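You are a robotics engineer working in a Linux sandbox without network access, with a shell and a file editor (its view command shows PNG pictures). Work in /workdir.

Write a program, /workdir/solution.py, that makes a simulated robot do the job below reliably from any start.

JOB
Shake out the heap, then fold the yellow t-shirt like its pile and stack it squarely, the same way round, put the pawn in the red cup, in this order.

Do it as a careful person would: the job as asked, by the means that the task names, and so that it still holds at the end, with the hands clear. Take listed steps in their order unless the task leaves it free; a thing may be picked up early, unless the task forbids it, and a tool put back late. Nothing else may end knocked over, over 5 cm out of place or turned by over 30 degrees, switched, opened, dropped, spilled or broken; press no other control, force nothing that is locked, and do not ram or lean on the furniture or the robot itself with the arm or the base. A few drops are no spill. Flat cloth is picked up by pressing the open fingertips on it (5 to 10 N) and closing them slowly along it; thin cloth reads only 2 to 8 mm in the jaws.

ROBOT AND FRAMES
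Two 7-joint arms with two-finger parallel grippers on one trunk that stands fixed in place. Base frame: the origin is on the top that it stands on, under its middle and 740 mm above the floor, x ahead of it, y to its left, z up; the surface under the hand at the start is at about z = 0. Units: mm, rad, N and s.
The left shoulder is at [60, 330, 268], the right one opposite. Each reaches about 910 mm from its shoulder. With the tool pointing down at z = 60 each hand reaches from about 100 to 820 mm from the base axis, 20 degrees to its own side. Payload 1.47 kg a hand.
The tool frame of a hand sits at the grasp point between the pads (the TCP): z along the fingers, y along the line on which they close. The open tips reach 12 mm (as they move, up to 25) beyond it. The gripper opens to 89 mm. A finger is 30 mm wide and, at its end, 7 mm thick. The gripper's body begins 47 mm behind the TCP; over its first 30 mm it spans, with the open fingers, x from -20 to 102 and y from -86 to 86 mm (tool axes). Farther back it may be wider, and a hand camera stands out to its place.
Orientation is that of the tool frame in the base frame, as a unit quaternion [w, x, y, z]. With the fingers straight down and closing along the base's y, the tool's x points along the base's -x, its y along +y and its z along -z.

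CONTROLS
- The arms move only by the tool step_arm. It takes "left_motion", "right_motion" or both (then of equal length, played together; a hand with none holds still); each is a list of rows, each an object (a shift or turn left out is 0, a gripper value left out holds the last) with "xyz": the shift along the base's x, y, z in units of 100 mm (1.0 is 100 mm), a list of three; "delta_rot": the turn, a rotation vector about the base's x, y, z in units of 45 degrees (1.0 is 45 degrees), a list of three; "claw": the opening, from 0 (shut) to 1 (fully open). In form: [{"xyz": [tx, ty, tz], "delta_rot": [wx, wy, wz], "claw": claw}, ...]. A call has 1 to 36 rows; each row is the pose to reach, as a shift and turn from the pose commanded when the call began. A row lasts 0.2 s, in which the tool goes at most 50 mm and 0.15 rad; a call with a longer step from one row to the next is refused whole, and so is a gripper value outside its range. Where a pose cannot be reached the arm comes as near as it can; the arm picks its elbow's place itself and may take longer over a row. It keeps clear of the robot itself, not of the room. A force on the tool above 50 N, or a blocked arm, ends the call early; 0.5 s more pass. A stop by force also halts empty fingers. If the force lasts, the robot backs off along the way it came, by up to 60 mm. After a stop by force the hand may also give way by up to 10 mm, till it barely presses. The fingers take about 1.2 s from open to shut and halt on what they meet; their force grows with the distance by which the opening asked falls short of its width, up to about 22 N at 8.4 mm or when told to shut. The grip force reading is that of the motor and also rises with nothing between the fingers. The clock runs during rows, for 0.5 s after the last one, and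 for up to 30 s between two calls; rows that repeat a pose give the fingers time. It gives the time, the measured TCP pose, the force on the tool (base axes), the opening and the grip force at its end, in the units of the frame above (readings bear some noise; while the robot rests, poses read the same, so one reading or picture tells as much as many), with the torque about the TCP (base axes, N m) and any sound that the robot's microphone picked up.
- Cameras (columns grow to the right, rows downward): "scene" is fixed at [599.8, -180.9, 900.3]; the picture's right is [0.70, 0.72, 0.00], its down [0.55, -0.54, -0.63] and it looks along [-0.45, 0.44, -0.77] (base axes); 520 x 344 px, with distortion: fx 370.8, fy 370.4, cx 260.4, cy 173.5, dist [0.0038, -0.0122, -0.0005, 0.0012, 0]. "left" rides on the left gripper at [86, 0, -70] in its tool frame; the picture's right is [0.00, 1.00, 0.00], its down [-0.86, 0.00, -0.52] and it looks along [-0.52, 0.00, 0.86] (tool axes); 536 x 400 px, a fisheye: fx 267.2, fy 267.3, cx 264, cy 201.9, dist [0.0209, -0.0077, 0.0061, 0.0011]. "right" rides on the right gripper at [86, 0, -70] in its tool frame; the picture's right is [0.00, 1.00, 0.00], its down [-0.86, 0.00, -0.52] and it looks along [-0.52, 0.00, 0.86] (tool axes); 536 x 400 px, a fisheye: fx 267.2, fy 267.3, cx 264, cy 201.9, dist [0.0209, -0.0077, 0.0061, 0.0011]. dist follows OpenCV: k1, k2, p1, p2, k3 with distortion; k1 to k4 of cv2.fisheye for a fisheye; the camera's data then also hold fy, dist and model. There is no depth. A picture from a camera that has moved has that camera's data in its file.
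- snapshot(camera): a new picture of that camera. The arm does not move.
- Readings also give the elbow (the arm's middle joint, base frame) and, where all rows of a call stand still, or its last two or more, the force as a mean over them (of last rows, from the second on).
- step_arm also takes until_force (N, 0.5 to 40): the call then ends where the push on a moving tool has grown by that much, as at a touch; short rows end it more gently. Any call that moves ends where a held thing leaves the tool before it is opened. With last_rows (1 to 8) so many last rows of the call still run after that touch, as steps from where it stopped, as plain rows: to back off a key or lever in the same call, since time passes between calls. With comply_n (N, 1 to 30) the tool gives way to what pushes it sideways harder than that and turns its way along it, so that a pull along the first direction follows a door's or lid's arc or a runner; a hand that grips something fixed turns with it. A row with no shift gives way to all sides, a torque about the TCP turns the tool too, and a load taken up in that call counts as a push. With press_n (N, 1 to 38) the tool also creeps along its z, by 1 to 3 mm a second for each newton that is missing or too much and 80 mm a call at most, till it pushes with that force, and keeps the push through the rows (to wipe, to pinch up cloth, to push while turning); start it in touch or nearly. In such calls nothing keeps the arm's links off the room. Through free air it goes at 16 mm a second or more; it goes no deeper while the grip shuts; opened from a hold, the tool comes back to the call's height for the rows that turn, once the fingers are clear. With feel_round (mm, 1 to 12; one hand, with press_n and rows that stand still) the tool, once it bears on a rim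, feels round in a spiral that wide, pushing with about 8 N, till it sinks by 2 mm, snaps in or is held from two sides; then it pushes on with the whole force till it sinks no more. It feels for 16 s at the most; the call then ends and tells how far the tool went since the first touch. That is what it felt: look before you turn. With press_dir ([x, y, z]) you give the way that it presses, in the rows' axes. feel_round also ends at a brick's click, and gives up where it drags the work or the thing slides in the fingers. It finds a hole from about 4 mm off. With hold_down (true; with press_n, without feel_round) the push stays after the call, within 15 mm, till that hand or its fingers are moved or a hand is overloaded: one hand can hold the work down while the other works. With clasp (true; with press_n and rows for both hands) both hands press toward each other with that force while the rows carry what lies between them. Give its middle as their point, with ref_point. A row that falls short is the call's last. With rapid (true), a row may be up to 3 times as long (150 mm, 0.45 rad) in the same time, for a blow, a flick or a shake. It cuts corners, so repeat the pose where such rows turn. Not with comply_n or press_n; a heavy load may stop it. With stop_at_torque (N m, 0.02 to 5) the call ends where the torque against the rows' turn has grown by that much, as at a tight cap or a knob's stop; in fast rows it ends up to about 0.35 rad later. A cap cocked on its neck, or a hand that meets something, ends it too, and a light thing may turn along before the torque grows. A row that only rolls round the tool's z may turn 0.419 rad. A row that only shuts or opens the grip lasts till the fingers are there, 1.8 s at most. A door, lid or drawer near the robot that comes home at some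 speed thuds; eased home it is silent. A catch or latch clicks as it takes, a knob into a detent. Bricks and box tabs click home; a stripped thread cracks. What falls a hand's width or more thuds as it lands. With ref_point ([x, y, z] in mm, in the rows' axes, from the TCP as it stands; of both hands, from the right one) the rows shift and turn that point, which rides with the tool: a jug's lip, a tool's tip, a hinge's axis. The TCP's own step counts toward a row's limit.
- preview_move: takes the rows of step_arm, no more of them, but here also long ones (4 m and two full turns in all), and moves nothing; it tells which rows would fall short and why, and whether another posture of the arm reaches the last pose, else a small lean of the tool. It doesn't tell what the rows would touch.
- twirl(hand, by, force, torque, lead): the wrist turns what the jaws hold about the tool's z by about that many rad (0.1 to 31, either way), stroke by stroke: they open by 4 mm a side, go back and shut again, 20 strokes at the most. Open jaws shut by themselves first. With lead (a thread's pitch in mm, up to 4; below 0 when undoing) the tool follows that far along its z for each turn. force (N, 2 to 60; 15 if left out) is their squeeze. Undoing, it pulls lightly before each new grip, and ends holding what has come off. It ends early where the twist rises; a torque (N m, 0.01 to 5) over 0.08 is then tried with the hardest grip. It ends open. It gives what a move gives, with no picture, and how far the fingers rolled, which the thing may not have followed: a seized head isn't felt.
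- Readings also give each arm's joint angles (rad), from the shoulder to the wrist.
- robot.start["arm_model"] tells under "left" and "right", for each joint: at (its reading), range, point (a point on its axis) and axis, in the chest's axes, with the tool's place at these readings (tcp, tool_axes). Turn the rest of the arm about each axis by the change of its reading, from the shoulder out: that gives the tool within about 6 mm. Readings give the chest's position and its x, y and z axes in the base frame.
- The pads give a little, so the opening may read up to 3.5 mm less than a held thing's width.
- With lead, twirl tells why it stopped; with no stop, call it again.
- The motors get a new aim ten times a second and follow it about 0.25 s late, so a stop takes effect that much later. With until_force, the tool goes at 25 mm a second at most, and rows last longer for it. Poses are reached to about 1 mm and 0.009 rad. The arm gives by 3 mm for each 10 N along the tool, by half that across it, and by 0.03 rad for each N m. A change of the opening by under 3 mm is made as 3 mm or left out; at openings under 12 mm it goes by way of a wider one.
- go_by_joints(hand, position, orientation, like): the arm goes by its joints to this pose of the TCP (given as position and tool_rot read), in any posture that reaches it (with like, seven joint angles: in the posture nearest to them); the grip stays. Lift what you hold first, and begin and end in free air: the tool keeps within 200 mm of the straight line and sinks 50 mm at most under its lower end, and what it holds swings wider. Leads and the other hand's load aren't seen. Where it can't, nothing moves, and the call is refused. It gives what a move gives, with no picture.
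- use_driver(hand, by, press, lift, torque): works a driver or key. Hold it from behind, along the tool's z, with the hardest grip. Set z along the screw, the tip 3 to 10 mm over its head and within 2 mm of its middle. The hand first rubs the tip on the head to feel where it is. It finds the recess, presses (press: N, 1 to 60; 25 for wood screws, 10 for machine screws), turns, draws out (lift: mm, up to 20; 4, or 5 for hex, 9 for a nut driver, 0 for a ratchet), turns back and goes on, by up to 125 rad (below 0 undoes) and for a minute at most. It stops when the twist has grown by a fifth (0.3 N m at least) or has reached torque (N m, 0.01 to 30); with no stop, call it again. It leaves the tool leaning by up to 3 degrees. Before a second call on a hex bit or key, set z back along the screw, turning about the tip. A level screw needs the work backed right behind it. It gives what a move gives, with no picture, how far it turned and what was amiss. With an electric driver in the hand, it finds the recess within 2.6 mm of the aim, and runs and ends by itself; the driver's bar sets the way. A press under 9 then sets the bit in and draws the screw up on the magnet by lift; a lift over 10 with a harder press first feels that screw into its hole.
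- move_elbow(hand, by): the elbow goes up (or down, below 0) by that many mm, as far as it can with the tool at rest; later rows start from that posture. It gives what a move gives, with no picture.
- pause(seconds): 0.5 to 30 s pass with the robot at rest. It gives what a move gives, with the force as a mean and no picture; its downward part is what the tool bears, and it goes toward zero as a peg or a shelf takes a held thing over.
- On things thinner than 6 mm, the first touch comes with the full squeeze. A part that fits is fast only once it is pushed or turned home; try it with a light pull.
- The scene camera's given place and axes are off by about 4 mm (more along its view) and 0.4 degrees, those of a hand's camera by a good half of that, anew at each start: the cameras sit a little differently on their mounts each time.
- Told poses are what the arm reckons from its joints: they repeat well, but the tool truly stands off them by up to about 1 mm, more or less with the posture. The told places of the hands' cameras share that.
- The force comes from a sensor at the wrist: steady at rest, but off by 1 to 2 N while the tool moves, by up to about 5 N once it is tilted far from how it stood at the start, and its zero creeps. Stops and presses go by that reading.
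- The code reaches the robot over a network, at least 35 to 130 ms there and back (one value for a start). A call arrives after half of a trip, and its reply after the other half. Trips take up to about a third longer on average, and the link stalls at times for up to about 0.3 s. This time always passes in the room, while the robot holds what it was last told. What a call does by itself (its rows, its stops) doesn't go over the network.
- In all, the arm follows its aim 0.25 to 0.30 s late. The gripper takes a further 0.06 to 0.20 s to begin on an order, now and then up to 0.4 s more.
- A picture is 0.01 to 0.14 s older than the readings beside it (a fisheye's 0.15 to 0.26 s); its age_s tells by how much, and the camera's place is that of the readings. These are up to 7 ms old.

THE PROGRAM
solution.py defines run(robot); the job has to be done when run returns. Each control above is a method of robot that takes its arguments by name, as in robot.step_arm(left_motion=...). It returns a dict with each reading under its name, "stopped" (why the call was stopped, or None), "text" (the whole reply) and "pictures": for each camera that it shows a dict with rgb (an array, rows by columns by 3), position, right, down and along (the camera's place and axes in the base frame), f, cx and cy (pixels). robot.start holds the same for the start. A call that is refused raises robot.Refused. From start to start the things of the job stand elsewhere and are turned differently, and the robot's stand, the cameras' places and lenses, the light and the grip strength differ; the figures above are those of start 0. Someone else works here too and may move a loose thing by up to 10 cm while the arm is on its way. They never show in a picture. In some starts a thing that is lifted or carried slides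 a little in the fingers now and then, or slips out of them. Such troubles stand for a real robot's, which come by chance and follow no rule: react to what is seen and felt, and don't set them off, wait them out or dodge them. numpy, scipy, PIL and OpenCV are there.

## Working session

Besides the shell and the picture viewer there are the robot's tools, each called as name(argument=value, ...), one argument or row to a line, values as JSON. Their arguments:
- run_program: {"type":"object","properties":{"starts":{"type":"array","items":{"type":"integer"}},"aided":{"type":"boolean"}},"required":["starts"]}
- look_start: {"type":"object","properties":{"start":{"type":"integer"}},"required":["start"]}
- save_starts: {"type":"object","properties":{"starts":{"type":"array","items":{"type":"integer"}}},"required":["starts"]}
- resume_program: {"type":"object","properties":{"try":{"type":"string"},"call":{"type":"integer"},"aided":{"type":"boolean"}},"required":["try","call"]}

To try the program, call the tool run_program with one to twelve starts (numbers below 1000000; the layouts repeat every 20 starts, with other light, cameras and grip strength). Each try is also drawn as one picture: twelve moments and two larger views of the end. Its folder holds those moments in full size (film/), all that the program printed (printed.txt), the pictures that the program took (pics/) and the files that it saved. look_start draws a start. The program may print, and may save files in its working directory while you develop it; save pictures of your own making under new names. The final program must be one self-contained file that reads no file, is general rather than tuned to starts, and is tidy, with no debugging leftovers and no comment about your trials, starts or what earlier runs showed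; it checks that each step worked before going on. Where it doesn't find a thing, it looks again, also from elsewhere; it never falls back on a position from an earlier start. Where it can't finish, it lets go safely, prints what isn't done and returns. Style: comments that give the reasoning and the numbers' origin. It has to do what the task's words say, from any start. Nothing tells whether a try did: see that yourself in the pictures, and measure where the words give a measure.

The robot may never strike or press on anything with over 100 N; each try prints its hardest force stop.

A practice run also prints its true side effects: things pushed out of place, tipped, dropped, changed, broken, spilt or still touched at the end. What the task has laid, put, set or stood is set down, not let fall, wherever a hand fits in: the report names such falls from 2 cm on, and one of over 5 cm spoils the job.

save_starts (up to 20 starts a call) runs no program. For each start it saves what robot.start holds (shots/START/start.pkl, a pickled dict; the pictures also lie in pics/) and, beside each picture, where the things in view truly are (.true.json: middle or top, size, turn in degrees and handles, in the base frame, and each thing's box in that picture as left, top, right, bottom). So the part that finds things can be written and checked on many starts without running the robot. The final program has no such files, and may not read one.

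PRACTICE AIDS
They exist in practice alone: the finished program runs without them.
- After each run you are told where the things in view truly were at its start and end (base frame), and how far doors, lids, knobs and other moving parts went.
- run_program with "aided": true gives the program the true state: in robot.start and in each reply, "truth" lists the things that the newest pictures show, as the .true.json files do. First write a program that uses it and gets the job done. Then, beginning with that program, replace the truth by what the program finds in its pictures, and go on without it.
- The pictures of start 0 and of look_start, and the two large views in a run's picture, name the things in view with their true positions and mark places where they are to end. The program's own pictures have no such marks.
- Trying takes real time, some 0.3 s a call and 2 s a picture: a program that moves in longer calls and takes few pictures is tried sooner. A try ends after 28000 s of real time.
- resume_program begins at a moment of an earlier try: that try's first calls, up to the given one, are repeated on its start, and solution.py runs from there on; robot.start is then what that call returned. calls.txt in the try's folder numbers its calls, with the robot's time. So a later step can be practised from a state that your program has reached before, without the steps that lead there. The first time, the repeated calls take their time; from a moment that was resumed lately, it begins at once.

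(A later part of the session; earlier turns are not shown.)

```bash
cd /workdir && cat src/b_vision.py
```

```text
# ---------------------------------------------------------------- seeing

CELL = 2.0
GRID = np.stack(np.meshgrid(np.arange(0, 850, CELL), np.arange(-850, 850, CELL), indexing='ij'), -1)
# The part of a hand camera's picture that its own open fingers and palm cover, in pixels.
BLIND = np.array([[0, 400], [0, 345], [85, 300], [135, 232], [170, 232], [192, 290], [178, 348],
                  [356, 348], [342, 290], [364, 232], [398, 232], [450, 300], [536, 345], [536, 400]])

# The shirt as measured lying flat: u across it, v from the hem to the neck.
HALF_WIDTH, ARMPIT, LENGTH, CUFF = 143.0, 222.0, 380.0, 80.0
BODY = np.array([[HALF_WIDTH, 0], [HALF_WIDTH, ARMPIT], [HALF_WIDTH, 325], [125, 343], [48, LENGTH], [0, 370]])
BODY = np.vstack([BODY, BODY[-2::-1] * [-1, 1]])
SLEEVES = np.array([[185, 215], [225, 290], [125, 345], [-125, 345], [-225, 290], [-185, 215]], float)
# Its kite print: from the teal quarter to the red one is 41 degrees right of the way to the collar.
KITE_SLANT = 41.0


def project(picture, points):
    """Pixels at which points show in a fisheye picture."""
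    offset = np.asarray(points, float) - picture['position']
    x, y, z = offset @ picture['right'], offset @ picture['down'], offset @ picture['along']
    radius = np.hypot(x, y) + 1e-9
    angle = np.arctan2(radius, z)
    bent = angle * np.polyval([*picture['dist'][3::-1], 1], angle ** 2)
    scale = np.where(angle < 1.3, bent, 9) / radius
    return np.stack([picture['f'] * x * scale + picture['cx'], picture['fy'] * y * scale + picture['cy']], -1)


def cells(points):
    return (np.asarray(points, float)[..., :2] - GRID[0, 0]) / CELL


def sample(field, points):
    return ndimage.map_coordinates(field, np.moveaxis(cells(points), -1, 0), order=1, mode='nearest')


def hull_region(points):
    mask = np.zeros(GRID.shape[:2], np.uint8)
    cv2.fillConvexPoly(mask, cv2.convexHull(np.round(cells(points)[:, ::-1]).astype(np.int32)), 1)
    return mask > 0


def near(point, radius):
    return np.linalg.norm(GRID - point[:2], axis=2) < radius


def morph(mask, operation, size):
    width = 2 * int(size / CELL / 2) + 1
    disc = cv2.getStructuringElement(cv2.MORPH_ELLIPSE, (width, width))
    return cv2.morphologyEx(mask.astype(np.uint8), operation, disc) > 0


def blobs(mask, least=0.0):
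    """The connected parts of at least that many square mm, largest first."""
    labels, _ = ndimage.label(mask)
    areas = np.bincount(labels.ravel())[1:] * CELL ** 2
    return [labels == index + 1 for index in np.argsort(-areas) if areas[index] >= least]


def area(mask):
    return mask.sum() * CELL ** 2


def outside_by(mask):
    """Distance from the mask's outline, negative within it."""
    return (ndimage.distance_transform_edt(~mask) - ndimage.distance_transform_edt(mask)) * CELL


def along_edges(corners, spacing=12.0):
    return np.vstack([np.linspace(a, b, max(2, int(norm(b - a) / spacing)), endpoint=False)
                      for a, b in zip(corners[:-1], corners[1:])])


# The lines that a flat shirt's outline follows; not at the sleeves, which lie as they fall.
FLAT_OUTLINE = np.vstack([along_edges(BODY[3:8]), along_edges(np.vstack([BODY[-2:], BODY[:2]]))])


class View:
    """A hand camera's picture, redrawn from straight above on the plane at height z."""

    def __init__(self, picture, z=4.0):
        self.picture, self.z, self.eye = picture, z, np.array(picture['position'], float)
        usable = np.zeros(picture['rgb'].shape[:2], np.uint8)
        cv2.circle(usable, (int(picture['cx']), int(picture['cy'])), 285, 1, -1)
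        cv2.fillPoly(usable, [BLIND], 0)
        usable[:2] = usable[:, :2] = usable[:, -2:] = 0
        pixels = project(picture, np.dstack([GRID, np.full(GRID.shape[:2], z)])).astype(np.float32)
        self.seen = cv2.remap(usable, pixels, None, cv2.INTER_NEAREST) > 0
        smooth = cv2.GaussianBlur(picture['rgb'].astype(np.float32), (0, 0), 0.7)
        rgb = cv2.remap(smooth, pixels, None, cv2.INTER_LINEAR) + 1
        # The pale table sets the white, which takes out the light and the camera's colour cast.
        around = rgb[self.seen & near(self.eye, 450)]
        table = around[(around[:, 2] > 0.55 * around[:, 0]) & (around[:, 0] > 0.7 * around[:, 1])
                       & (around.min(1) > 50)]
        self.rgb = rgb / np.median(table if len(table) else rgb.reshape(-1, 3), 0)
        r, g, b = np.moveaxis(self.rgb, 2, 0)
        # The cloth has g/r 0.8 and b/r 0.3; the limits lie halfway to the table and to red.
        self.yellow = self.seen & (b < 0.62 * r) & (g > 0.62 * r) & (g < r) & (r > 0.12)
        self.red = self.seen & (g < 0.55 * r) & (b < 0.6 * r) & (r > 0.2)
        self.teal = self.seen & (g > 1.3 * r) & (b > g) & (g > 0.15)
        self.wood = self.seen & (b > 0.38 * r) & (b < 0.78 * r) & (g > 0.68 * r) & (g < 0.97 * r) & (r > 0.2)
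        self.pale = self.seen & (np.abs(g / r - 1) < 0.2) & (np.abs(b / r - 1) < 0.3) & (r > 0.3)

    def is_cloth(self, patch):
        """Taken as a whole, the shirts have (g - b) / r near 0.48; wood and orange paint stay under 0.33."""
        r, g, b = np.median(self.rgb[patch], 0)
        return g - b > 0.39 * r

    def cast(self, points, z):
        """Where points at height z show in this view."""
        return self.eye[:2] + (points - self.eye[:2]) * (self.eye[2] - self.z) / (self.eye[2] - z)

    def kites(self):
        """A frame for each whole kite print: its middle, and the way to the collar."""
        found = []
        for spot in blobs(self.teal, 120):
            teal = GRID[spot].mean(0)
            red = self.red & near(teal, 50)
            if area(spot) < 1200 and 100 < area(red) < 1000 and self.yellow[near(teal, 70)].mean() > 0.45:
                red = GRID[red].mean(0)
                found.append(Frame((teal + red) / 2, wrap(heading(red - teal) + KITE_SLANT)))
        return found


def fit_outline(mask, outline):
    """The frame that lays the outline's points best on the mask's edge, and their misses."""
    field, middle = outside_by(mask), GRID[mask].mean(0)

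    def misses(guess):
        return sample(field, Frame(guess, guess[2]).at(*outline.T))

    guesses = [[*(middle - back * unit(angle)), angle] for angle in range(0, 360, 10) for back in (140, 165, 190)]
    guesses.sort(key=lambda guess: np.abs(misses(guess)).mean())
    fits = [optimize.least_squares(misses, guess, loss='soft_l1', f_scale=3, x_scale=[1, 1, 0.3])
            for guess in guesses[:8]]
    best = min(fits, key=lambda fit: fit.cost)
    return Frame(best.x, wrap(best.x[2])), np.abs(best.fun)


def box_around(mask, angle):
    """The frame of the smallest box round the mask, turned nearest to `angle`, and its size."""
    points = GRID[mask]
    turn = cv2.minAreaRect(points.astype(np.float32))[2]
    frame = Frame((0, 0), angle + wrap(turn - angle, 45))
    low, high = frame.local(points).min(0), frame.local(points).max(0)
    return Frame(frame.at(*(low + high) / 2), frame.angle), high - low + CELL


def extent(frame, mask, u=None, v=None, band=10.0):
    """Where the mask begins and ends on the line at that u or at that v."""
    local = frame.local(GRID[mask])
    across = 0 if v is None else 1
    line = local[np.abs(local[:, across] - (u if v is None else v)) < band, 1 - across]
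    if not len(line):
        raise Setback('the cloth is not where it was left')
    return line.min(), line.max()


def far_wall(view):
    """The x at which the pale table ends ahead of the robot."""
    band = np.abs(GRID[0, :, 1] - view.eye[1]) < 250
    return GRID[view.pale[:, band].mean(1) > 0.3, 0, 0].max()


def height_from(sightings):
    """The height at which the rays of two (view, point in it) meet best."""
    (one, a), (other, b) = sightings
    slope_a, slope_b = ((view.eye[:2] - point) / (view.eye[2] - view.z) for view, point in sightings)
    apart = (a + slope_a * (other.z - one.z)) - b
    closing = slope_a - slope_b
    return other.z - apart @ closing / (closing @ closing)


def box_corners(frame, half):
    return frame.at(half[0] * np.array([-1, 1, 1, -1]), half[1] * np.array([-1, -1, 1, 1]))


def folded_in(view):
    """All yellow cloth, and the kite of a folded shirt: one with cloth all round it (or None)."""
    cloth = ndimage.binary_fill_holes(view.yellow)
    kites = [kite for kite in view.kites() if cloth[hull_region(box_corners(kite, (65, 75)))].mean() > 0.97]
    return cloth, next(iter(kites), None)


def fit_folded(mask, kite):
    """The frame and size of a folded shirt, from its kite and the straight parts of its outline."""
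    field = outside_by(mask)
    run = np.linspace(-1, 1, 12)
    one = np.ones_like(run)

    def misses(guess):
        frame, half_u, half_v = Frame(guess, guess[2]), guess[3] / 2, guess[4] / 2
        # Both sides, the fold, and the back of the neck, which lies 10 mm under the collar's tips.
        u = np.r_[half_u * one, -half_u * one, 0.6 * half_u * run, 25 * run]
        v = np.r_[0.65 * half_v * run, 0.65 * half_v * run, -half_v * one, (half_v - 10) * one]
        return np.r_[sample(field, frame.at(u, v)), 3 * frame.local(kite.origin)[0]]

    best = optimize.least_squares(misses, [*kite.origin, kite.angle, 170, 190], loss='soft_l1', f_scale=2).x
    return Frame(best, best[2]), best[3:]


def tip_at(mask, point):
    """A point on the cloth's edge, and the way from there into the cloth."""
    inward = GRID[mask & near(point, 45)].mean(0) - point
    return point, inward / norm(inward)


def tips_of(mask):
    """The cloth's tips, those that stick out farthest and are most pointed first."""
    points = GRID[mask & ~morph(mask, cv2.MORPH_ERODE, 4)]
    cover = cv2.GaussianBlur(mask.astype(np.float32), (0, 0), 15 / CELL)
    score = np.linalg.norm(points - GRID[mask].mean(0), axis=1) - 300 * sample(cover, points)
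    tips = []
    for point in points[np.argsort(-score)]:
        if all(norm(point - other) > 60 for other, _ in tips):
            tips.append(tip_at(mask, point))
    return tips


def straight_edges(mask, length, slack):
    """Straight stretches of the outline that run from one corner to the next, the clearest first.

    Each is a frame at its middle, with v pointing into the cloth, and its length and flaws in mm.
    """
    contours, _ = cv2.findContours(mask.astype(np.uint8), cv2.RETR_EXTERNAL, cv2.CHAIN_APPROX_NONE)
    ring = max(contours, key=len)[:, 0, ::-1] * CELL + GRID[0, 0]
    ring = ndimage.gaussian_filter1d(ring, 1.0, axis=0, mode='wrap')
    run = np.r_[0, np.cumsum(np.linalg.norm(np.roll(ring, -1, 0) - ring, axis=1))]
    ring = np.stack([np.interp(np.arange(0, run[-1], 2.0), run[:-1], axis) for axis in ring.T], 1)
    back, ahead = np.roll(ring, 10, 0) - ring, np.roll(ring, -10, 0) - ring      # 20 mm each way
    turn = wrap(np.degrees(np.arctan2(*ahead.T[::-1]) - np.arctan2(*-back.T[::-1])))
    hand = np.sign(turn.sum())      # which way round the outline runs
    turn *= hand
    corners = np.flatnonzero((turn > 35) & (turn == ndimage.maximum_filter1d(turn, 15, mode='wrap')))
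    found = []
    for first in corners:
        for last in corners:
            span = norm(ring[last] - ring[first])
            if abs(span - length) < slack:
                frame = Frame((ring[first] + ring[last]) / 2, wrap(heading(ring[last] - ring[first]) + 90 * hand))
                bow = frame.local(np.roll(ring, -first, 0)[:(last - first) % len(ring)])[:, 1]
                bluntness = np.maximum(0, 80 - turn[[first, last]]).sum() / 10
                found.append((frame, span, 2 * bow.std() + bluntness + 0.2 * abs(span - length)))
    return sorted(found, key=lambda edge: edge[2])


def farthest(mask, score):
    """The cloth's tip at which a function of the place is greatest."""
    points = GRID[mask]
    return tip_at(mask, points[np.argmax(score(points))])


def pawns_in(view):
    """The patches of small wooden things that stand alone on the table, most pawn-sized first."""
    cloth = np.any(blobs(view.yellow, 4000) or [np.zeros_like(view.seen)], axis=0)
    found = []
    for spot in blobs(morph(view.wood & ~morph(cloth, cv2.MORPH_DILATE, 16), cv2.MORPH_OPEN, 6), 200):
        middle = GRID[spot].mean(0)
        ring = near(middle, 50) & ~near(middle, 34)
        # Seen from above it is 24 mm across; seen aslant, up to 60 mm long.
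        if area(spot) < 1500 and not (spot & ring).any() and view.pale[ring].mean() > 0.55:
            found.append((abs(np.log(area(spot) / 600)), spot))
    return [spot for _, spot in sorted(found, key=lambda entry: entry[0])]


def cups_in(view):
    """The middle of the rim of each large red thing, for a view at the rim's height."""
    found = []
    for spot in blobs(morph(view.red, cv2.MORPH_CLOSE, 8), 2500):
        # Only the half of the outline that faces away from the camera is sure to be the rim.
        outline = cv2.convexHull(GRID[spot].astype(np.float32))[:, 0]
        outline = along_edges(np.vstack([outline, outline[:1]]), 3.0)
        outline = outline[sample(outside_by(spot), outline) < 3]
        middle = GRID[spot].mean(0)
        away = middle - view.eye[:2]
        if norm(away) > 40:
            outline = outline[(outline - middle) @ away / norm(away) > -10]
        fit = optimize.least_squares(lambda c: np.linalg.norm(outline - c[:2], axis=1) - c[2],
                                     [*middle, 45], loss='soft_l1').x
        if 30 < fit[2] < 65:
            found.append(fit[:2])
    return found
```

```bash
cd /workdir && sed -n 1,360p src/c_job.py
```

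```text
# ---------------------------------------------------------------- the job

# The left hand waits high up, so that the right one can work under it.
PARK = {'left': pose((520, 335), 470, 0, (30, 0)), 'right': pose((430, -400), 300, 0)}
CLEAR = 120.0       # height at which the hands travel: over the cup, and over the pile with the shirt on it
HELD = 1.5          # two layers of cloth read 2 mm in the jaws, one layer or none less than this
GRIP_U = 62.0       # two hands hold the folded shirt this far from its middle, just within its edges
APART = 12.0        # hands that close together lean apart by this much, or their bodies would meet
PAWN_WIDTH, PAWN_HEIGHT, CUP_HEIGHT = 24.0, 46.0, 58.0


class Job:
    def __init__(self, robot):
        self.arms = Arms(robot)
        self.pile = self.pile_size = self.pile_top = None
        self.lane = None        # y of the free stretch of table on which the shirt is worked
        self.on_pile = False    # whether the shirt may have been left on the pile
        self.picks = 0          # how often it was picked up by one point; each time takes another

    # ------------------------------------------------------------ looking

    def park(self, hand):
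        if norm(self.arms.now(hand)[:3] - PARK[hand][:3]) > 40:
            self.arms.swing(hand, PARK[hand])

    def make_room(self, hand):
        """Lift both hands off the work and park the other one."""
        self.arms.rise(CLEAR)
        self.park(HANDS[hand == 'left'])

    def look(self, xy, height, plane=4.0, hand=None, name=None):
        hand = hand or ('left' if xy[1] > 180 else 'right')
        self.make_room(hand)
        self.arms.swing(hand, self.arms.vantage(hand, xy, height))
        return View(self.arms.picture(hand, name), plane)

    def cloth_in(self, view):
        """The loose shirt: the largest patch of its yellow apart from the pile."""
        corners = box_corners(self.pile, self.pile_size / 2 + 16)    # the pile's shirts lie a little askew
        pile = hull_region(np.vstack([corners, view.cast(corners, self.pile_top)]))
        cloth = morph(view.yellow | view.teal, cv2.MORPH_CLOSE, 8) & ~pile & (GRID[..., 0] < self.arms.wall - 4)
        found = [patch for patch in blobs(morph(cloth, cv2.MORPH_OPEN, 6), 5000) if view.is_cloth(patch)]
        return ndimage.binary_fill_holes(found[0]) if found else None

    def find_shirt(self, xy=None, height=480, plane=4.0, name=None):
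        """A view that shows the whole shirt from above, and the shirt in it."""
        x = self.arms.wall - 240
        spots = [(x, self.lane), (x, self.lane - 250), (x, self.lane + 250), (250, self.lane)]
        spots = spots if xy is None else [xy] + spots
        for _ in range(len(spots) + 2):
            spot = spots.pop(0)
            view = self.look(spot, height, plane, name=name)
            shirt = self.cloth_in(view)
            if shirt is not None:
                aside = norm(GRID[shirt].mean(0) - spot)
                if aside < 25 or aside < 100 and not (morph(shirt, cv2.MORPH_DILATE, 8) & ~view.seen).any():
                    return view, shirt
                spots.insert(0, GRID[shirt].mean(0))
            if not spots:
                break
            height = 480
        raise Setback('the shirt is nowhere to be seen')

    def survey(self):
        """Find the wall, the pile and the stretch of table that has room for the flat shirt."""
        arms = self.arms
        left = arms.now('left')
        if left[1] > 340:   # it may begin close to a wall, so it is drawn in before it turns
            arms.go({'left': placed(left, (max(left[0], 330), left[1] - 110))})
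        arms.swing('right', arms.vantage('right', (500, -220), 520))
        wide = View(arms.picture('right'))
        arms.wall = far_wall(wide)
        # Until it is measured, the pile's height is a guess that only steers the camera.
        self.pile_top = 40.0
        glimpse = folded_in(View(wide.picture, self.pile_top))[1]
        self.find_pile(None if glimpse is None else glimpse.origin)
        taken = morph(wide.seen & ~wide.pale & ~morph(wide.yellow, cv2.MORPH_DILATE, 30), cv2.MORPH_OPEN, 20)
        taken |= hull_region(box_corners(self.pile, self.pile_size / 2 + 8))
        room = outside_by(taken & (GRID[..., 0] < arms.wall - 30))
        outline = np.vstack([along_edges(BODY), along_edges(SLEEVES)])

        def crowding(y):
            # 30 mm all round; of equally free lanes, the one in which both arms work at ease.
            gaps = sample(room, Frame((arms.wall - LENGTH - 30, y), 0).at(*outline.T))
            return max(0.0, 30 - gaps.min()) + 0.05 * abs(y + 150)

        self.lane = float(min(range(-330, 101, 5), key=crowding))
        log('wall', arms.wall, 'lane', self.lane, crowding(self.lane))  #DBG

    def find_pile(self, xy):
        """Measure the pile from straight above, and the first time also its height."""
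        arms = self.arms
        spots = [(330, 120), (330, 300), (220, 0), (450, -50), (300, -300)]
        spots = spots if xy is None else [xy] + spots
        for _ in range(10):
            spot = spots.pop(0)
            hand = 'left' if spot[1] > 180 else 'right'
            above = self.look(spot, 380, self.pile_top, hand, name='pile')
            cloth, kite = folded_in(above)
            if kite is not None:
                if norm(kite.origin - spot) < 50:
                    break
                spots.insert(0, kite.origin)
            if not spots:
                raise Setback('the pile of yellow t-shirts is nowhere to be seen')
        else:
            raise Setback('the pile of yellow t-shirts cannot be measured')
        if self.pile is None:
            # A second picture with the hand merely shifted: the error in the camera's mount cancels.
            arms.go({hand: shifted(arms.now(hand), (0, -110))})
            aside = View(arms.picture(hand), self.pile_top)
            again = folded_in(aside)[1]
            if again is None:
                raise Setback('the pile of yellow t-shirts cannot be measured')
            self.pile_top = float(np.clip(height_from([(aside, again.origin), (above, kite.origin)]), 15, 120))
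            cloth, better = folded_in(View(above.picture, self.pile_top))
            kite = better or kite
        self.pile, self.pile_size = fit_folded(cloth, kite)
        arms.free_y = max(arms.free_y, box_corners(self.pile, self.pile_size / 2)[:, 1].max())
        log('pile', self.pile.origin, self.pile.angle, self.pile_size, self.pile_top, 'kite', kite.origin, kite.angle, *[(np.round(t['centre']).astype(int).tolist(), t['yaw'] + 90) for t in self.arms.truth or [] if t['name'].startswith('folded y')][:1])  #DBG

    # ------------------------------------------------------------ gripping cloth

    def pinch(self, grips, opening=30.0, press=7.0, floor=4.0, curl=0.0):
        """Pinch up the cloth's edge with each of {hand: (pose, inward)}; tell whether all hold.

        The inner finger presses on the cloth at the pose and stays there, while the outer one
        sweeps the edge up against it. `curl` tips the hand further inward as it shuts, which keeps
        the outer finger on the table when the inner one rests on many layers.
        """
        arms = self.arms
        starts = {}
        for hand, (p, inward) in grips.items():
            tilt, sideways = np.sin(np.radians([abs(p[4:] @ inward), norm(p[4:] - inward * (p[4:] @ inward))]))
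            starts[hand] = placed(p, p[:2] - inward * opening / 2,
                                  floor + 0.8 * FINGER * sideways + (opening / 2 + 7) * tilt)
            arms.swing(hand, placed(starts[hand], z=floor + CLEAR))
        arms.go({hand: [shifted(p, up=10), p] for hand, p in starts.items()}, step=[35, 10], opening=opening)
        if any(norm(arms.now(hand)[:2] - p[:2]) > 10 for hand, p in starts.items()):
            raise Setback('the cloth is out of reach')
        if curl:
            arms.go({hand: arms.now(hand) for hand in grips}, hold=2, press_n=press)
        paths = {}
        for hand, (p, inward) in grips.items():
            sink = opening / 2 * np.sin(np.radians(p[4:] @ inward))
            stroke = np.r_[inward * opening / 2, -sink, 0, curl * inward]
            # The press goes no deeper while the jaws shut, so the first rows give it time.
            gaps = [opening] * (0 if curl else 2) + [*np.linspace(opening, 13, int(opening / 9)), 0, 0]
            paths[hand] = [(arms.now(hand) + stroke * (1 - gap / opening), gap) for gap in gaps]
        arms.play(paths, press_n=press)
        if any(arms.gap(hand) > 10 for hand in grips):    # a row that fell short ended the call
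            arms.go({hand: arms.now(hand) for hand in grips}, opening=0, hold=1)
        return all(arms.gap(hand) > HELD for hand in grips)

    def pinch_edge(self, grips_at, floor=4.0):
        """Pinch with the grips that a function gives for a depth; if any is empty, go deeper and harder."""
        for depth, press, curl in ((22, 7, 0), (32, 9, 10)):
            grips = grips_at(depth)
            if self.pinch(grips, depth + 8, press, floor, curl):
                return depth
            self.release({hand: -inward for hand, (_, inward) in grips.items()}, sweep=8)
            self.arms.rise(CLEAR, list(grips))
        raise Setback('the cloth could not be pinched')

    def pinch_tip(self, hand, tip, inward):
        """Pinch a tip of the cloth, a little aslant if the wall or the arm's reach asks for it."""
        options = []
        for turn in (0, 20, -20, 40, -40):
            cost, p = self.arms.stance(hand, [tip + 15 * inward], heading(inward) + turn)
            options.append((cost + abs(turn), p, unit(heading(inward) + turn)))
        _, p, way = cheapest(options)
        self.pinch_edge(lambda depth: {hand: (placed(p, tip + depth * inward), way)})

    def release(self, ways, sweep=20.0, up=3.0):
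        """Open {hand: way} and stroke the pinched edge flat along that way, then back off upward."""
        goals = {}
        for hand, way in ways.items():
            p = self.arms.now(hand)
            # A hand tilted along its jaws lifts as it opens, so that the lower finger does not dig in.
            lift = 15 * np.sin(np.radians(abs(p[4:] @ way)))
            goals[hand] = [shifted(p, up=lift), shifted(p, sweep * way, up + 2 * lift),
                           shifted(p, 0.6 * sweep * way, 60 + 2 * lift)]
        self.arms.go(goals, step=[10, 12, 40], opening=30)

    def check_held(self, hands):
        if any(self.arms.gap(hand) < 0.8 for hand in hands):
            raise Setback('the shirt slipped out of the fingers')

    def shake(self, hands):
        """Three brisk bobs of 70 mm down from where the hands stand, which loosen the folds."""
        high = {hand: self.arms.now(hand) for hand in hands}
        self.arms.play({hand: [(shifted(p, up=-70), None), (p, None)] * 3 + [(p, None)] * 2
                        for hand, p in high.items()}, rapid=True)
        self.check_held(hands)

    def put_down(self):
        """After a setback: lay whatever cloth is held on the free table, and lift the hands off."""
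        arms = self.arms
        holding = [hand for hand in HANDS if arms.opening[hand] == 0 and arms.gap(hand) > 0.5]
        try:
            arms.rise(CLEAR, [hand for hand in HANDS if hand not in holding])
            if holding and (self.on_pile or max(arms.now(hand)[2] for hand in holding) > 60):
                if len(holding) == 1:
                    self.park(HANDS[holding[0] == 'left'])
                way = np.array([arms.wall - 200, self.lane]) - np.mean([arms.now(hand)[:2] for hand in holding], 0)
                high = {hand: placed(arms.now(hand), z=max(250, arms.now(hand)[2])) for hand in holding}
                over = {hand: shifted(p, way) for hand, p in high.items()}
                down = {hand: placed(p, z=30) for hand, p in over.items()}
                arms.go(in_turn(*map(arms.eased, (high, over, down))), step=35)
                self.on_pile = False
        except Setback as setback:
            log('put_down', setback)  #DBG
            pass    # the hands still have to open
        arms.go({hand: arms.now(hand) for hand in HANDS}, opening=40, hold=2)
        arms.rise(CLEAR)

    # ------------------------------------------------------------ shaking out and spreading

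    def both(self, x, z, half, yaws):
        """The hands to either side of the lane, leaning in toward the cloth between them."""
        return self.arms.eased({hand: pose((x, self.lane + SIDE[hand] * half), z, yaws[hand], (0, -15 * SIDE[hand]))
                                for hand in HANDS}, unit(0))

    def hang_taut(self, z, half, most, step, yaws):
        """Lift the shirt by both hands, pull it taut and shake it; returns half the hands' distance."""
        arms = self.arms
        x = arms.wall - 250
        arms.go(in_turn({hand: shifted(arms.now(hand), up=80) for hand in HANDS}, self.both(x, z, half, yaws)), hold=2)
        self.check_held(HANDS)
        slack = arms.force('right')[1] - arms.force('left')[1]
        # Step by step, because the force reads true only at rest; 2 N in the cloth is taut.
        while half < most:
            half += step
            arms.go(self.both(x, z, half, yaws), hold=1)
            self.check_held(HANDS)
            if arms.force('right')[1] - arms.force('left')[1] - slack > 4:
                half -= 0.8 * step
                arms.go(self.both(x, z, half, yaws))
                break
        log('half', half)  #DBG
        self.shake(HANDS)
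        return half

    def pick_up(self, shirt):
        """Take the shirt by one point with the right hand.

        A cuff serves best, then any tip. Every third time it is the top layer in the middle, which
        parts two layers that would be pinched together at their edges.
        """
        cuffs = [(edge.at(V['cuff'], 0), edge.v) for edge, _, flaws in straight_edges(shirt, CUFF, 25)[:1] if flaws < 10]
        tips = cuffs + tips_of(shirt)[:2] * 2
        turn, self.picks = self.picks % 3, self.picks + 1
        log('pick', turn, *[t[0] for t in tips[:3]])  #DBG
        if turn < 2:
            self.pinch_tip('right', *tips[turn])
        else:
            self.pinch_top(GRID.reshape(-1, 2)[np.argmin(outside_by(shirt))], 8)

    def pinch_top(self, xy, floor):
        self.make_room('right')
        p = self.arms.stance('right', [xy], 90)[1]
        if not self.pinch({'right': (p, unit(90))}, opening=45, floor=floor):
            raise Setback('the cloth could not be pinched')

    def draw_out(self):
        """Shake the shirt from the right hand and lay it across the lane, still holding it.

        What hangs lowest from any point is a corner or a sleeve. Returns that end and its distance.
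        """
        arms = self.arms
        x, yaw = arms.wall - 155, np.clip(arms.now('right')[3], -90, 110)
        hang = arms.eased({'right': pose((x - 50, self.lane + 50), 520, yaw)})
        arms.go(in_turn({'right': shifted(arms.now('right'), up=150)}, hang))
        self.on_pile = False
        self.shake(['right'])
        # The longest way across the shirt is 430 mm: at that height the lowest end meets the table.
        arms.go(in_turn(arms.eased({'right': pose((x, self.lane + 175), 430, yaw)}),
                        arms.eased({'right': pose((x, self.lane - 240), 15, yaw)})), step=[45, 40])
        self.check_held(['right'])
        arms.swing('left', arms.vantage('left', (x - 30, self.lane + 120), 380))
        rope = self.cloth_in(View(arms.picture('left', 'rope')))
        if rope is None:
            raise Setback('the shirt is not where it was laid')
        grip = arms.now('right')[:2]
        end, inward = farthest(rope, lambda points: np.linalg.norm(points - grip, axis=1))
        log('rope', end, inward * 100, norm(end - grip))  #DBG
        return end, inward, norm(end - grip)

    def lay_by_ends(self):
        """From one grip of the right hand to two tips that lie far apart, and a lay by these."""
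        end, inward, length = self.draw_out()
        if length < 370:    # it was not held by a tip, but this end is one
            self.release({'right': unit(-90)})
            self.make_room('right')
            self.pinch_tip('right', end, inward)
            end, inward, length = self.draw_out()
        self.pinch_tip('left', end, inward)
        return self.lay_by_tips(length / 2 - 20)

    def lay_by_tips(self, half):
        """Hang the shirt by the two held tips and lay it down away from the robot."""
        arms = self.arms
        yaws = {'left': np.clip(arms.now('left')[3], -170, 70), 'right': np.clip(arms.now('right')[3], -110, 110)}
        half = self.hang_taut(410, half, 230, 9, yaws)
        # About 280 mm hang below the hands; coming down at 45 degrees lays them without slack.
        arms.go(in_turn(self.both(arms.wall - 400, 280, half, yaws), self.both(arms.wall - 110, 20, half, yaws)),
                step=[45, 40])
        self.check_held(HANDS)
        ends = [arms.now(hand)[:2] for hand in HANDS]
        self.release({hand: unit(90 * SIDE[hand]) for hand in HANDS})
        return ends

    def lay_by_sleeves(self, shirt, ends):
        """After a lay by a sleeve and the opposite hem corner, lay the shirt by both sleeves.

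        The other sleeve then lies farthest from the line between the two, and nearer to the corner.
        """
        apex = farthest(shirt, lambda points: -points[:, 0])
        side = 1 if norm(ends[0] - apex[0]) > norm(ends[1] - apex[0]) else -1
        sleeve = farthest(shirt, lambda points: side * points[:, 1] + 0.3 * points[:, 0])
        tips = dict(zip(HANDS, (sleeve, apex)[::side]))
        log('sleeves', tips['left'][0], tips['right'][0])  #DBG
        self.park('right')
        for hand in HANDS:
            self.pinch_tip(hand, *tips[hand])
        return self.lay_by_tips(max(150, norm(sleeve[0] - apex[0]) / 2 - 20))

    def take_hem(self, hem, span):
        """Pinch both hem corners; returns half their distance and the yaws for a hem across the lane."""
        arms = self.arms
        across = Frame(hem.origin, hem.angle if abs(hem.angle) < 115 else wrap(hem.angle + 180))
        half = min(span / 2 - 12, HALF_WIDTH - 16)
        # Both cameras stand out to the right, unless the right wrist cannot turn that far.
        facing = across.angle - 90 - arms.azimuth('right', across.at(-half, 0)) < -145
        yaws = {'left': -90, 'right': 90 if facing else -90}
        leans = {'left': -15 * facing * across.u, 'right': np.zeros(2)}

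        def grips_at(depth):
            return {hand: (arms.eased({hand: pose(across.at(SIDE[hand] * half, 0) + depth * hem.v, 0,
                                                  across.angle + yaws[hand], leans[hand])}, across.u)[hand], hem.v)
                    for hand in HANDS}

        self.park('right')
        self.pinch_edge(grips_at)
        return half, yaws

    def lay_by_hem(self, hem, span):
        """Hang the shirt by its hem corners and lay it toward the robot, with the collar at the wall."""
        arms = self.arms
        half, yaws = self.take_hem(hem, span)
        half = self.hang_taut(V['hemz'], half - 3, HALF_WIDTH - 17, 4, yaws)
        arms.go(self.both(arms.wall - 45, LENGTH + 5, half, yaws), hold=V['pause'])
        arms.go(self.both(arms.wall - 10 - LENGTH - V['drag'], 12, half, yaws), step=40)
        self.check_held(HANDS)
        self.release({hand: unit(180) for hand in HANDS})

    def lay_aside(self, hem, span):
        """Give the hem a quarter turn and lay it down, so that the hands can swap corners.
```

```bash
cd /workdir && sed -n 361,700p src/c_job.py; cat src/v3.py; cat tools/mk.py; cat tools/lg.py
```

```text
        The left hand leaves its corner near the robot, where the right one takes it next.
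        """
        arms = self.arms
        half, yaws = self.take_hem(hem, span)

        def station(y, z, angle):
            frame = Frame((arms.wall - 250, self.lane + y), angle)
            return arms.eased({hand: pose(frame.at(SIDE[hand] * half, 0), z, angle + yaws[hand], -8 * SIDE[hand] * frame.u)
                               for hand in HANDS})

        # Straight down at first, which heaps up the rest; then the last 150 mm are laid flat.
        arms.go(in_turn({hand: shifted(arms.now(hand), up=80) for hand in HANDS}, station(0, 350, 0), station(0, 350, 40),
                        station(-15, 330, 80), station(-15, 160, 80), station(130, 12, 80)), step=40)
        self.check_held(HANDS)
        self.release({hand: unit(80) for hand in HANDS})

    def spread(self):
        """Shake the shirt out and leave it flat, face down, with the collar away from the robot."""
        ends, laid_by = None, []
        if self.on_pile:
            self.pinch_top(self.pile.origin, self.pile_top + 10)
            ends, laid_by = self.lay_by_ends(), ['tips']
        for _ in range(16):
            view, shirt = self.find_shirt(name='spread')
            body, misses = fit_outline(shirt, FLAT_OUTLINE)
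            hems = [edge[:2] for edge in straight_edges(shirt, 2 * HALF_WIDTH - 10, 26) if edge[2] < 15]
            face_up = area((view.teal | view.red) & shirt) > 150
            log('spread', laid_by[-3:], 'whole', body.origin, body.angle, misses.mean(), misses.max(), 'hem', *[(e[0].origin.round().tolist(), round(e[0].angle), round(e[1]), round(float(e[2]), 1)) for e in straight_edges(shirt, 276, 26)[:1]], 'area', area(shirt), 'print', area((view.teal | view.red) & shirt))  #DBG
            if laid_by[-1:] == ['hem'] and not face_up and misses.mean() < 4.8 and misses.max() < 26:
                return body, shirt
            if laid_by[-1:] == ['hem'] and face_up and misses.mean() < 9 and hems:
                self.lay_aside(*hems[0])
                laid_by.append('aside')
            elif hems and laid_by and laid_by[-3:] != ['hem'] * 3:
                self.lay_by_hem(*hems[0])
                laid_by.append('hem')
            elif laid_by[-1:] == ['tips'] and laid_by[-3:] != ['tips'] * 3:
                ends = self.lay_by_sleeves(shirt, ends)
                laid_by.append('tips')
            else:
                self.pick_up(shirt)
                ends, laid_by = self.lay_by_ends(), ['tips']
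            if self.arms.reading['time_s'] > V['limit']: raise Setback('time')  #DBG
        raise Setback('the shirt does not come to lie flat')

    # ------------------------------------------------------------ folding

    def fold_in(self, body, shirt, side, v, line, reach=None, height=14.0):
        """Turn the edge of one side over the line at u = `line`, taking hold of it at v.

        `reach` is how far from the middle that edge lies when pulled straight, if not as it is seen;
        `height` is where it is let go.
        """
        arms = self.arms
        inward = -side * body.u
        edge = side * extent(body, shirt, v=v, band=12)[side > 0]
        log('fold_in', side, v, 'edge', edge)  #DBG
        if edge < line + 22:
            return
        p = arms.stance('right', [body.at(side * edge, v), body.at(0, v)], heading(inward))[1]
        depth = self.pinch_edge(lambda depth: {'right': (placed(p, body.at(side * (edge - depth), v)), inward)})
        start = arms.now('right')
        first, last = side * body.local(start)[0], 2 * line - (max(edge, reach or 0) - depth)
        radius = (first - last) / 2
        # Over an arc a little flatter than a half circle, so that the rest is never dragged.
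        arc = [placed(start, body.at(side * (last + radius * (1 + np.cos(turn))), v),
                      6 + 0.9 * radius * np.sin(turn) + (height - 6) * turn / np.pi)
               for turn in np.radians([35, 70, 105, 140, 180])]
        arms.go({'right': arc}, step=V['arcstep'])
        self.release({'right': inward}, sweep=V['sweep'] if reach else 30, up=V['up'] if reach else 3)

    def tighten(self, body, side, v, edge, excess):
        """Draw a flap further in where its fold bulges: a pinch from above takes only the flap."""
        arms = self.arms
        inward = -side * body.u
        p = arms.stance('right', [body.at(side * (edge - 32), v)], heading(inward))[1]
        log('tighten', side, v, edge, excess)  #DBG
        # The pinch itself takes in 14 mm.
        if self.pinch({'right': (p, inward)}, opening=24, press=4, floor=8) and excess > 16:
            arms.go({'right': shifted(arms.now('right'), inward * (excess - 14), 8)}, step=10)
        self.release({'right': inward}, sweep=4)

    def fold_sides(self, body, shirt):
        """Fold both sides onto the back, to the pile's width; returns the strip."""
        half = self.pile_size[0] / 2 + 3
        middle = body.at(0, LENGTH / 2)
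        # The lower part first, which keeps the hem's corner clean. A fold is 7 mm round.
        if V['order']:  #DBG
            for side in (1, -1): self.fold_in(body, shirt, side, V['hemv'], half - V['hemin'])  #DBG
            shirt = self.find_shirt(middle, 430, 8, 'side')[1]  #DBG
        for side, height in ((1, V['z1']), (-1, V['z2'])):
            if not V['order']:
                self.fold_in(body, shirt, side, V['hemv'], half - V['hemin'])
                shirt = self.find_shirt(middle, 430, 8, 'side')[1]
            self.fold_in(body, shirt, side, V['slv'], half, V['reach'], height)
        for _ in range(6):
            shirt = self.find_shirt(middle, 430, 8, 'strip')[1]
            places = [(side * extent(body, shirt, v=v, band=12)[side > 0], side, v)
                      for side in (1, -1) for v in range(30, 331, 20)]
            edge, side, v = max(places)
            log('strip', box_around(shirt, body.angle)[1], 'half', half, np.array([p[0] for p in places[:16]]), np.array([p[0] for p in places[16:]]), 'neck', body.local([t for t in self.arms.truth if t['name'] == 'yellow t-shirt'][0]['neck']) if self.arms.truth else '')  #DBG
            if edge < half + V['tol']:
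                return shirt
            if edge > half + 30:
                self.fold_in(body, shirt, side, v, half - 7, height=24)
            else:
                self.tighten(body, side, v, edge, edge - half)
        raise Setback('the sides do not stay folded')

    def pair(self, frame, v, z, tilt=0.0, half=GRIP_U, toe=0.0):
        """Both hands on a folded shirt, with the jaws along it and both cameras to the right."""
        return {hand: pose(frame.at(SIDE[hand] * half, v), z, frame.angle - 90 - SIDE[hand] * toe,
                           tilt * frame.v - SIDE[hand] * APART * frame.u) for hand in HANDS}

    def fold_up(self, body, shirt):
        """Carry the hem up to the shoulders; returns roughly where the folded shirt then lies."""
        arms = self.arms
        strip, size = box_around(shirt, body.angle)
        hem = {hand: extent(strip, shirt, u=SIDE[hand] * GRIP_U)[0] for hand in HANDS}
        depth = self.pinch_edge(lambda depth: {hand: (self.pair(strip, hem[hand] + depth, 0)[hand], strip.v)
                                               for hand in HANDS[::-1]}, floor=8)
        # The hem is to end just under the shoulders, 12 mm short of the collar's tips; what the
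        # jaws hold falls forward as they open.
        goal = size[1] / 2 - 12 - V['short'] - (depth - 10)
        starts = {hand: arms.now(hand) for hand in HANDS}
        radius = {hand: (goal - strip.local(p)[1]) / 2 for hand, p in starts.items()}
        arc = [arms.eased({hand: shifted(p, strip.v * radius[hand] * (1 - np.cos(turn)),
                                         0.85 * radius[hand] * np.sin(turn) + 14 * turn / np.pi)
                           for hand, p in starts.items()}, strip.v)
               for turn in np.radians([30, 60, 90, 120, 150, 180])]
        arms.go(in_turn(*arc), step=35)
        self.check_held(HANDS)
        self.release({hand: strip.v for hand in HANDS})
        return Frame(strip.at(0, LENGTH / 4), strip.angle)

    def measure_folded(self, guess, name=None):
        """The frame and outline of the folded shirt on the table, which must be of the pile's size."""
        shirt = self.find_shirt(guess.origin, 370, 12, name)[1]
        frame, size = box_around(shirt, guess.angle)
        log('packet', frame.origin, frame.angle, size, area(shirt) / size.prod())  #DBG
        # It gathers by about 10 mm across when it is carried.
        if np.abs(size - self.pile_size - [15, 5]).max() > 30 or area(shirt) < 0.78 * size.prod():
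            raise Setback('the fold is not neat')
        return frame, shirt

    # ------------------------------------------------------------ stacking

    def spin(self, folded):
        """Turn the folded shirt round on the table, so that both hands can reach its collar end.

        Two spread fingertips at 10 N take all layers along; much less slips, much more crumples.
        The shirt ends slanted, or the right wrist would be stretched straight as it scoops.
        """
        arms = self.arms
        to = np.array([arms.wall - 150, self.lane])
        angle = arms.azimuth('right', to - [60, GRIP_U]) + 30 - TOE
        p = pose(folded.at(0, -10), 14, folded.angle + 90)
        arms.swing('right', placed(p, z=CLEAR))
        arms.go({'right': [placed(p, z=40), p]}, step=[40, 15], opening=70)
        arms.go({'right': arms.now('right')}, hold=3, press_n=10)
        start = arms.now('right')
        way = np.r_[to + 10 * unit(angle) - start[:2], 0, angle - 183 - folded.angle, 0, 0]
        # The fingers open as they turn, which keeps the cloth between them smooth.
        arms.play({'right': [(start + way * part, 70 + (WIDE - 70) * part) for part in np.linspace(0, 1, 26)[1:]]},
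                  press_n=10)
        return Frame(to, angle)

    def scoop(self, folded, shirt, depth):
        """Take all layers at both shoulders, one hand after the other, and lift them a little.

        Returns where the hands then hold, or None if a layer stayed behind and all was laid back.
        """
        arms = self.arms
        edges = {}
        for hand in HANDS[::-1]:
            line = Frame(folded.at(SIDE[hand] * (V['half'] + 4), -75), folded.angle - SIDE[hand] * TOE)
            edges[hand] = line.at(0, extent(line, shirt, u=0, band=12)[0])
            p = pose(edges[hand] + depth * line.v, 0, line.angle - 90, 15 * line.v)
            self.pinch({hand: (p, line.v)}, opening=depth + 12, press=8, curl=V['curl'])
            p = shifted(arms.now(hand), up=6)
            p[4:] = 15 * folded.v - SIDE[hand] * (22 if hand == 'right' else 5) * folded.u    # room for the other
            arms.go({hand: p})
        v = np.mean([folded.local(arms.now(hand))[1] for hand in HANDS])
        half = norm(arms.now('left')[:2] - arms.now('right')[:2]) / 2
        if all(arms.gap(hand) > HELD for hand in HANDS):
            arms.go(arms.eased(self.pair(folded, v + 25, 70, 10, half + 2, TOE), folded.v), step=25)
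            behind = [View(arms.picture(hand, 'lifted'), 3).yellow[near(edges[hand] + 8 * folded.v, 10)].mean() for hand in HANDS]
            log('left behind', *behind)  #DBG
            if max(behind) < 0.3:
                return v, half
        arms.go(self.pair(folded, v - 12, 18, 0, half, TOE), step=20)
        self.release({hand: -folded.v for hand in HANDS})
        return None

    def stack(self, guess):
        """Hang the folded shirt by its collar end and lay it on the pile, which turns it face up."""
        arms, pile = self.arms, self.pile
        for depth in (V['depth'], 48, 44):
            folded, shirt = self.measure_folded(guess, 'spun')
            held = self.scoop(folded, shirt, depth)
            if held:
                break
        else:
            raise Setback('the folded shirt could not be picked up whole')
        v, half = held[0], held[1] + V['pull']
        arms.go(in_turn(*[arms.eased(self.pair(folded, v + ahead, z, 0, half, TOE), folded.v)
                          for ahead, z in ((60, 190), (40, 270))]), step=30)
        self.check_held(HANDS)
        # The fold meets the pile at its near edge, then the hands sweep forward and down. Measured
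        # from that edge and the pile's top; the fingers point back along the cloth where they can.
        path = ((-5, 230), (10, 165), (85, 125), (140, 75), (160, 35), (167, 17))
        self.on_pile = True
        arms.go(in_turn(*[arms.eased(self.pair(pile, ahead - self.pile_size[1] / 2, self.pile_top + up, -40, half, TOE), pile.v)
                          for ahead, up in path]), step=[35, 25, 25, 25, 15, 10])
        self.check_held(HANDS)
        self.release({hand: pile.v for hand in HANDS}, sweep=30)

    def check_stack(self):
        view = self.look(self.pile.origin, 400, self.pile_top + 20, name='placed')
        cloth = ndimage.binary_fill_holes(view.yellow) & near(self.pile.origin, 260) & (GRID[..., 0] < self.arms.wall - 20)
        local = self.pile.local(GRID[blobs(morph(cloth, cv2.MORPH_OPEN, 6))[0]])
        log('placed', local.min(0), local.max(0), *[(self.pile.local(k.origin).round().tolist(), round(wrap(k.angle - self.pile.angle))) for k in view.kites()])  #DBG

    def do_shirt(self):
        body, shirt = self.spread()
        shirt = self.fold_sides(body, shirt)
        guess = self.spin(self.measure_folded(self.fold_up(body, shirt), 'packet')[0])
        self.find_pile(self.pile.origin)
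        self.stack(guess)
        self.check_stack()

    # ------------------------------------------------------------ the pawn

    def find_pawn_and_cup(self):
        """The pawn's patch (None if it is in the cup) and the cup's middle, from as many looks as it takes."""
        pawn = cup = None
        for spot in ((330, 300), (450, 330), (300, 50), (520, 100), (350, -250)):
            view = self.look(spot, 450, PAWN_HEIGHT / 2, name='things')
            cups = cups_in(View(view.picture, CUP_HEIGHT))
            cup = cups[0] if cup is None and cups else cup
            pawn = next(iter(pawns_in(view)), None) if pawn is None else pawn
            if cup is not None and pawn is not None:
                return GRID[pawn].mean(0), cup
        raise Setback('the pawn is nowhere to be seen' if pawn is None else 'the red cup is nowhere to be seen')

    def plan_carry(self, pawn, cup, lie=None):
        """The hand that serves best, and its poses at the pawn and in the cup.

        Both have the same lean about the closing line, so that the pawn is upright again in the cup.
        `lie` is the way in which a fallen pawn points.
        """
        arms = self.arms
        arms.free_y = max(arms.free_y, pawn[1] + 60, cup[1] + 55)
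        # What the hand must keep off, as (middle, radius, top): the arms' own columns and the pile.
        posts = [(arms.shoulder[hand][:2], 80, np.inf) for hand in HANDS]
        if self.pile is not None:
            posts += [(xy, 55, self.pile_top + 50) for xy in box_corners(self.pile, self.pile_size / 2 - 40)]
        points = np.vstack([HULL, [[x, y, 0] for x in (-FINGER, FINGER) for y in (-32, 32)]])

        def best(hand, lean, xy, height, posts, yaws):
            options = []
            for yaw in yaws:
                p = pose(xy, 13 + FINGER * np.sin(np.radians(abs(lean))), yaw, lean * unit(yaw))
                at = p[:3] + rotation(p).apply(points)
                crowding = sum(max(0.0, 15 - np.maximum(np.linalg.norm(at[:, :2] - middle, axis=1) - radius, at[:, 2] - top).min())
                               for middle, radius, top in posts)
                strain = max(arms.strain(hand, q) for q in (p, placed(p, z=100), peering(p, height)))
                options.append((crowding + strain + 0.03 * abs(yaw - arms.azimuth(hand, xy)), p))
            return cheapest(options)

        yaws = np.arange(-180, 240, 15)
        plans = []
        for hand in HANDS:
            for lean in range(-30, 31, 6):
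                take = best(hand, lean, pawn, PAWN_HEIGHT / 2, posts + [(cup, 46, CUP_HEIGHT)],
                            yaws if lie is None else wrap(lie) + np.array([-180, 0, 180]))
                put = best(hand, lean, cup, CUP_HEIGHT, posts, yaws)
                plans.append((take[0] + put[0] + abs(lean), hand, take[1], put[1]))
        log('plan', *cheapest(plans))  #DBG
        return cheapest(plans)[1:]

    def peer_at(self, hand, p, height, detect):
        """Bring the hand close to the thing at p and return where it stands now; it may have been moved."""
        for _ in range(3):
            self.arms.swing(hand, peering(p, height))
            found = [xy for xy in detect(View(self.arms.picture(hand), height)) if norm(xy - p[:2]) < 130]
            log('peer', p[:2], *found, [(t['name'], t['centre'][:2]) for t in self.arms.truth or [] if t['name'] in ('pawn', 'red cup')])  #DBG
            if not found:
                break
            xy = min(found, key=lambda xy: norm(xy - p[:2]))
            if norm(xy - p[:2]) < 20:
                return xy
            p = placed(p, xy)
        return None

    def do_pawn(self):
        arms = self.arms
        pawn, cup = self.find_pawn_and_cup()
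        log('things', pawn, cup)  #DBG
        hand, take, put = self.plan_carry(pawn, cup)
        self.make_room(hand)
        pawn = self.peer_at(hand, take, PAWN_HEIGHT / 2, lambda view: [GRID[spot].mean(0) for spot in pawns_in(view)])
        if pawn is None:
            raise Setback('the pawn is not where it was seen')
        take = placed(take, pawn)
        back = np.r_[rotation(take).apply([0, 0, -1]), 0, 0, 0]
        arms.go({hand: [take + 60 * back, take]}, step=[30, 15], opening=50)
        arms.go({hand: take}, opening=0, hold=1)
        arms.go({hand: [take + 20 * back, take + 130 * back]}, step=[10, 30])
        if abs(arms.gap(hand) - PAWN_WIDTH) > 8:
            raise Setback('the pawn is not in the jaws')
        cup = self.peer_at(hand, put, CUP_HEIGHT, cups_in)
        # Leaning fingers need more of the cup's width on one side.
        put = placed(put, cup + 0.3 * put[4:])
        arms.go({hand: [placed(put, z=110), placed(put, z=CUP_HEIGHT + 25)]}, step=[30, 15])
        arms.go({hand: shifted(put, up=-4)}, step=5, until_force=5)
        log('down', arms.now(hand)[2] - put[2])  #DBG
        arms.go({hand: arms.now(hand)}, opening=PAWN_WIDTH + 10, hold=2)
        arms.go({hand: placed(arms.now(hand), z=110)}, step=20)
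        arms.go({hand: peering(put, CUP_HEIGHT)}, opening=WIDE)
        arms.picture(hand, 'incup')


def run(robot):
    V.update(VARIANTS.get(start_no(robot), {})); log('START', start_no(robot), V)  #DBG
    global TOE; TOE = V['toe']  #DBG
    job = Job(robot)
    job.survey()
    for attempt in range(3 if V['shirt'] else 0):
        try:
            job.do_shirt()
            break
        except Setback as setback:
            log('SETBACK', setback)  #DBG
            job.put_down()
            if job.arms.reading['time_s'] > V['limit'] - 60: break  #DBG
    if V['pawn']:
        try: job.do_pawn()
        except Setback as setback: log('SETBACK', setback)
V=dict(shirt=0,pawn=1,limit=260,cuff=0,hemz=400,pause=2,drag=0,order=0,hemv=60,hemin=7,slv=255,reach=220,z1=18,z2=30,sweep=15,up=8,arcstep=22,tol=14,short=10,toe=0,half=60,depth=40,curl=16,pull=5)
VARIANTS={}
# usage: mk.py files...  -> solution.py, with a table that tells the start number from the hand's first pose (practice only)
import sys,pickle
K={tuple(pickle.load(open(f'shots/{s}/start.pkl','rb'))['right_position']):s for s in range(20)}
src=''.join(open(f).read()+'\n' for f in sys.argv[1:])
src+=f'''
def start_no(robot):
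    K={K!r}
    p=np.array(robot.start['right_position'])
    return K[min(K,key=lambda k:np.linalg.norm(p-k))]
'''
open('solution.py','w').write(src)
import sys,re
# compact log: lg.py pattern files
pat=sys.argv[1]
for f in sys.argv[2:]:
    print('==',f.split('/')[1])
    for l in open(f):
        if re.search(pat,l):
            l=re.sub(r' q=\[[^\]]*\]','',l);l=re.sub(r' r=\d+','',l).replace(', ',',').strip()
            print(l[:230])
```

```bash
cd /workdir && python3 tools/mk.py src/a_motion.py src/b_vision.py src/v3.py src/c_job.py && python3 -c "import ast;ast.parse(open('solution.py').read())"
```

```text
(no output)
```

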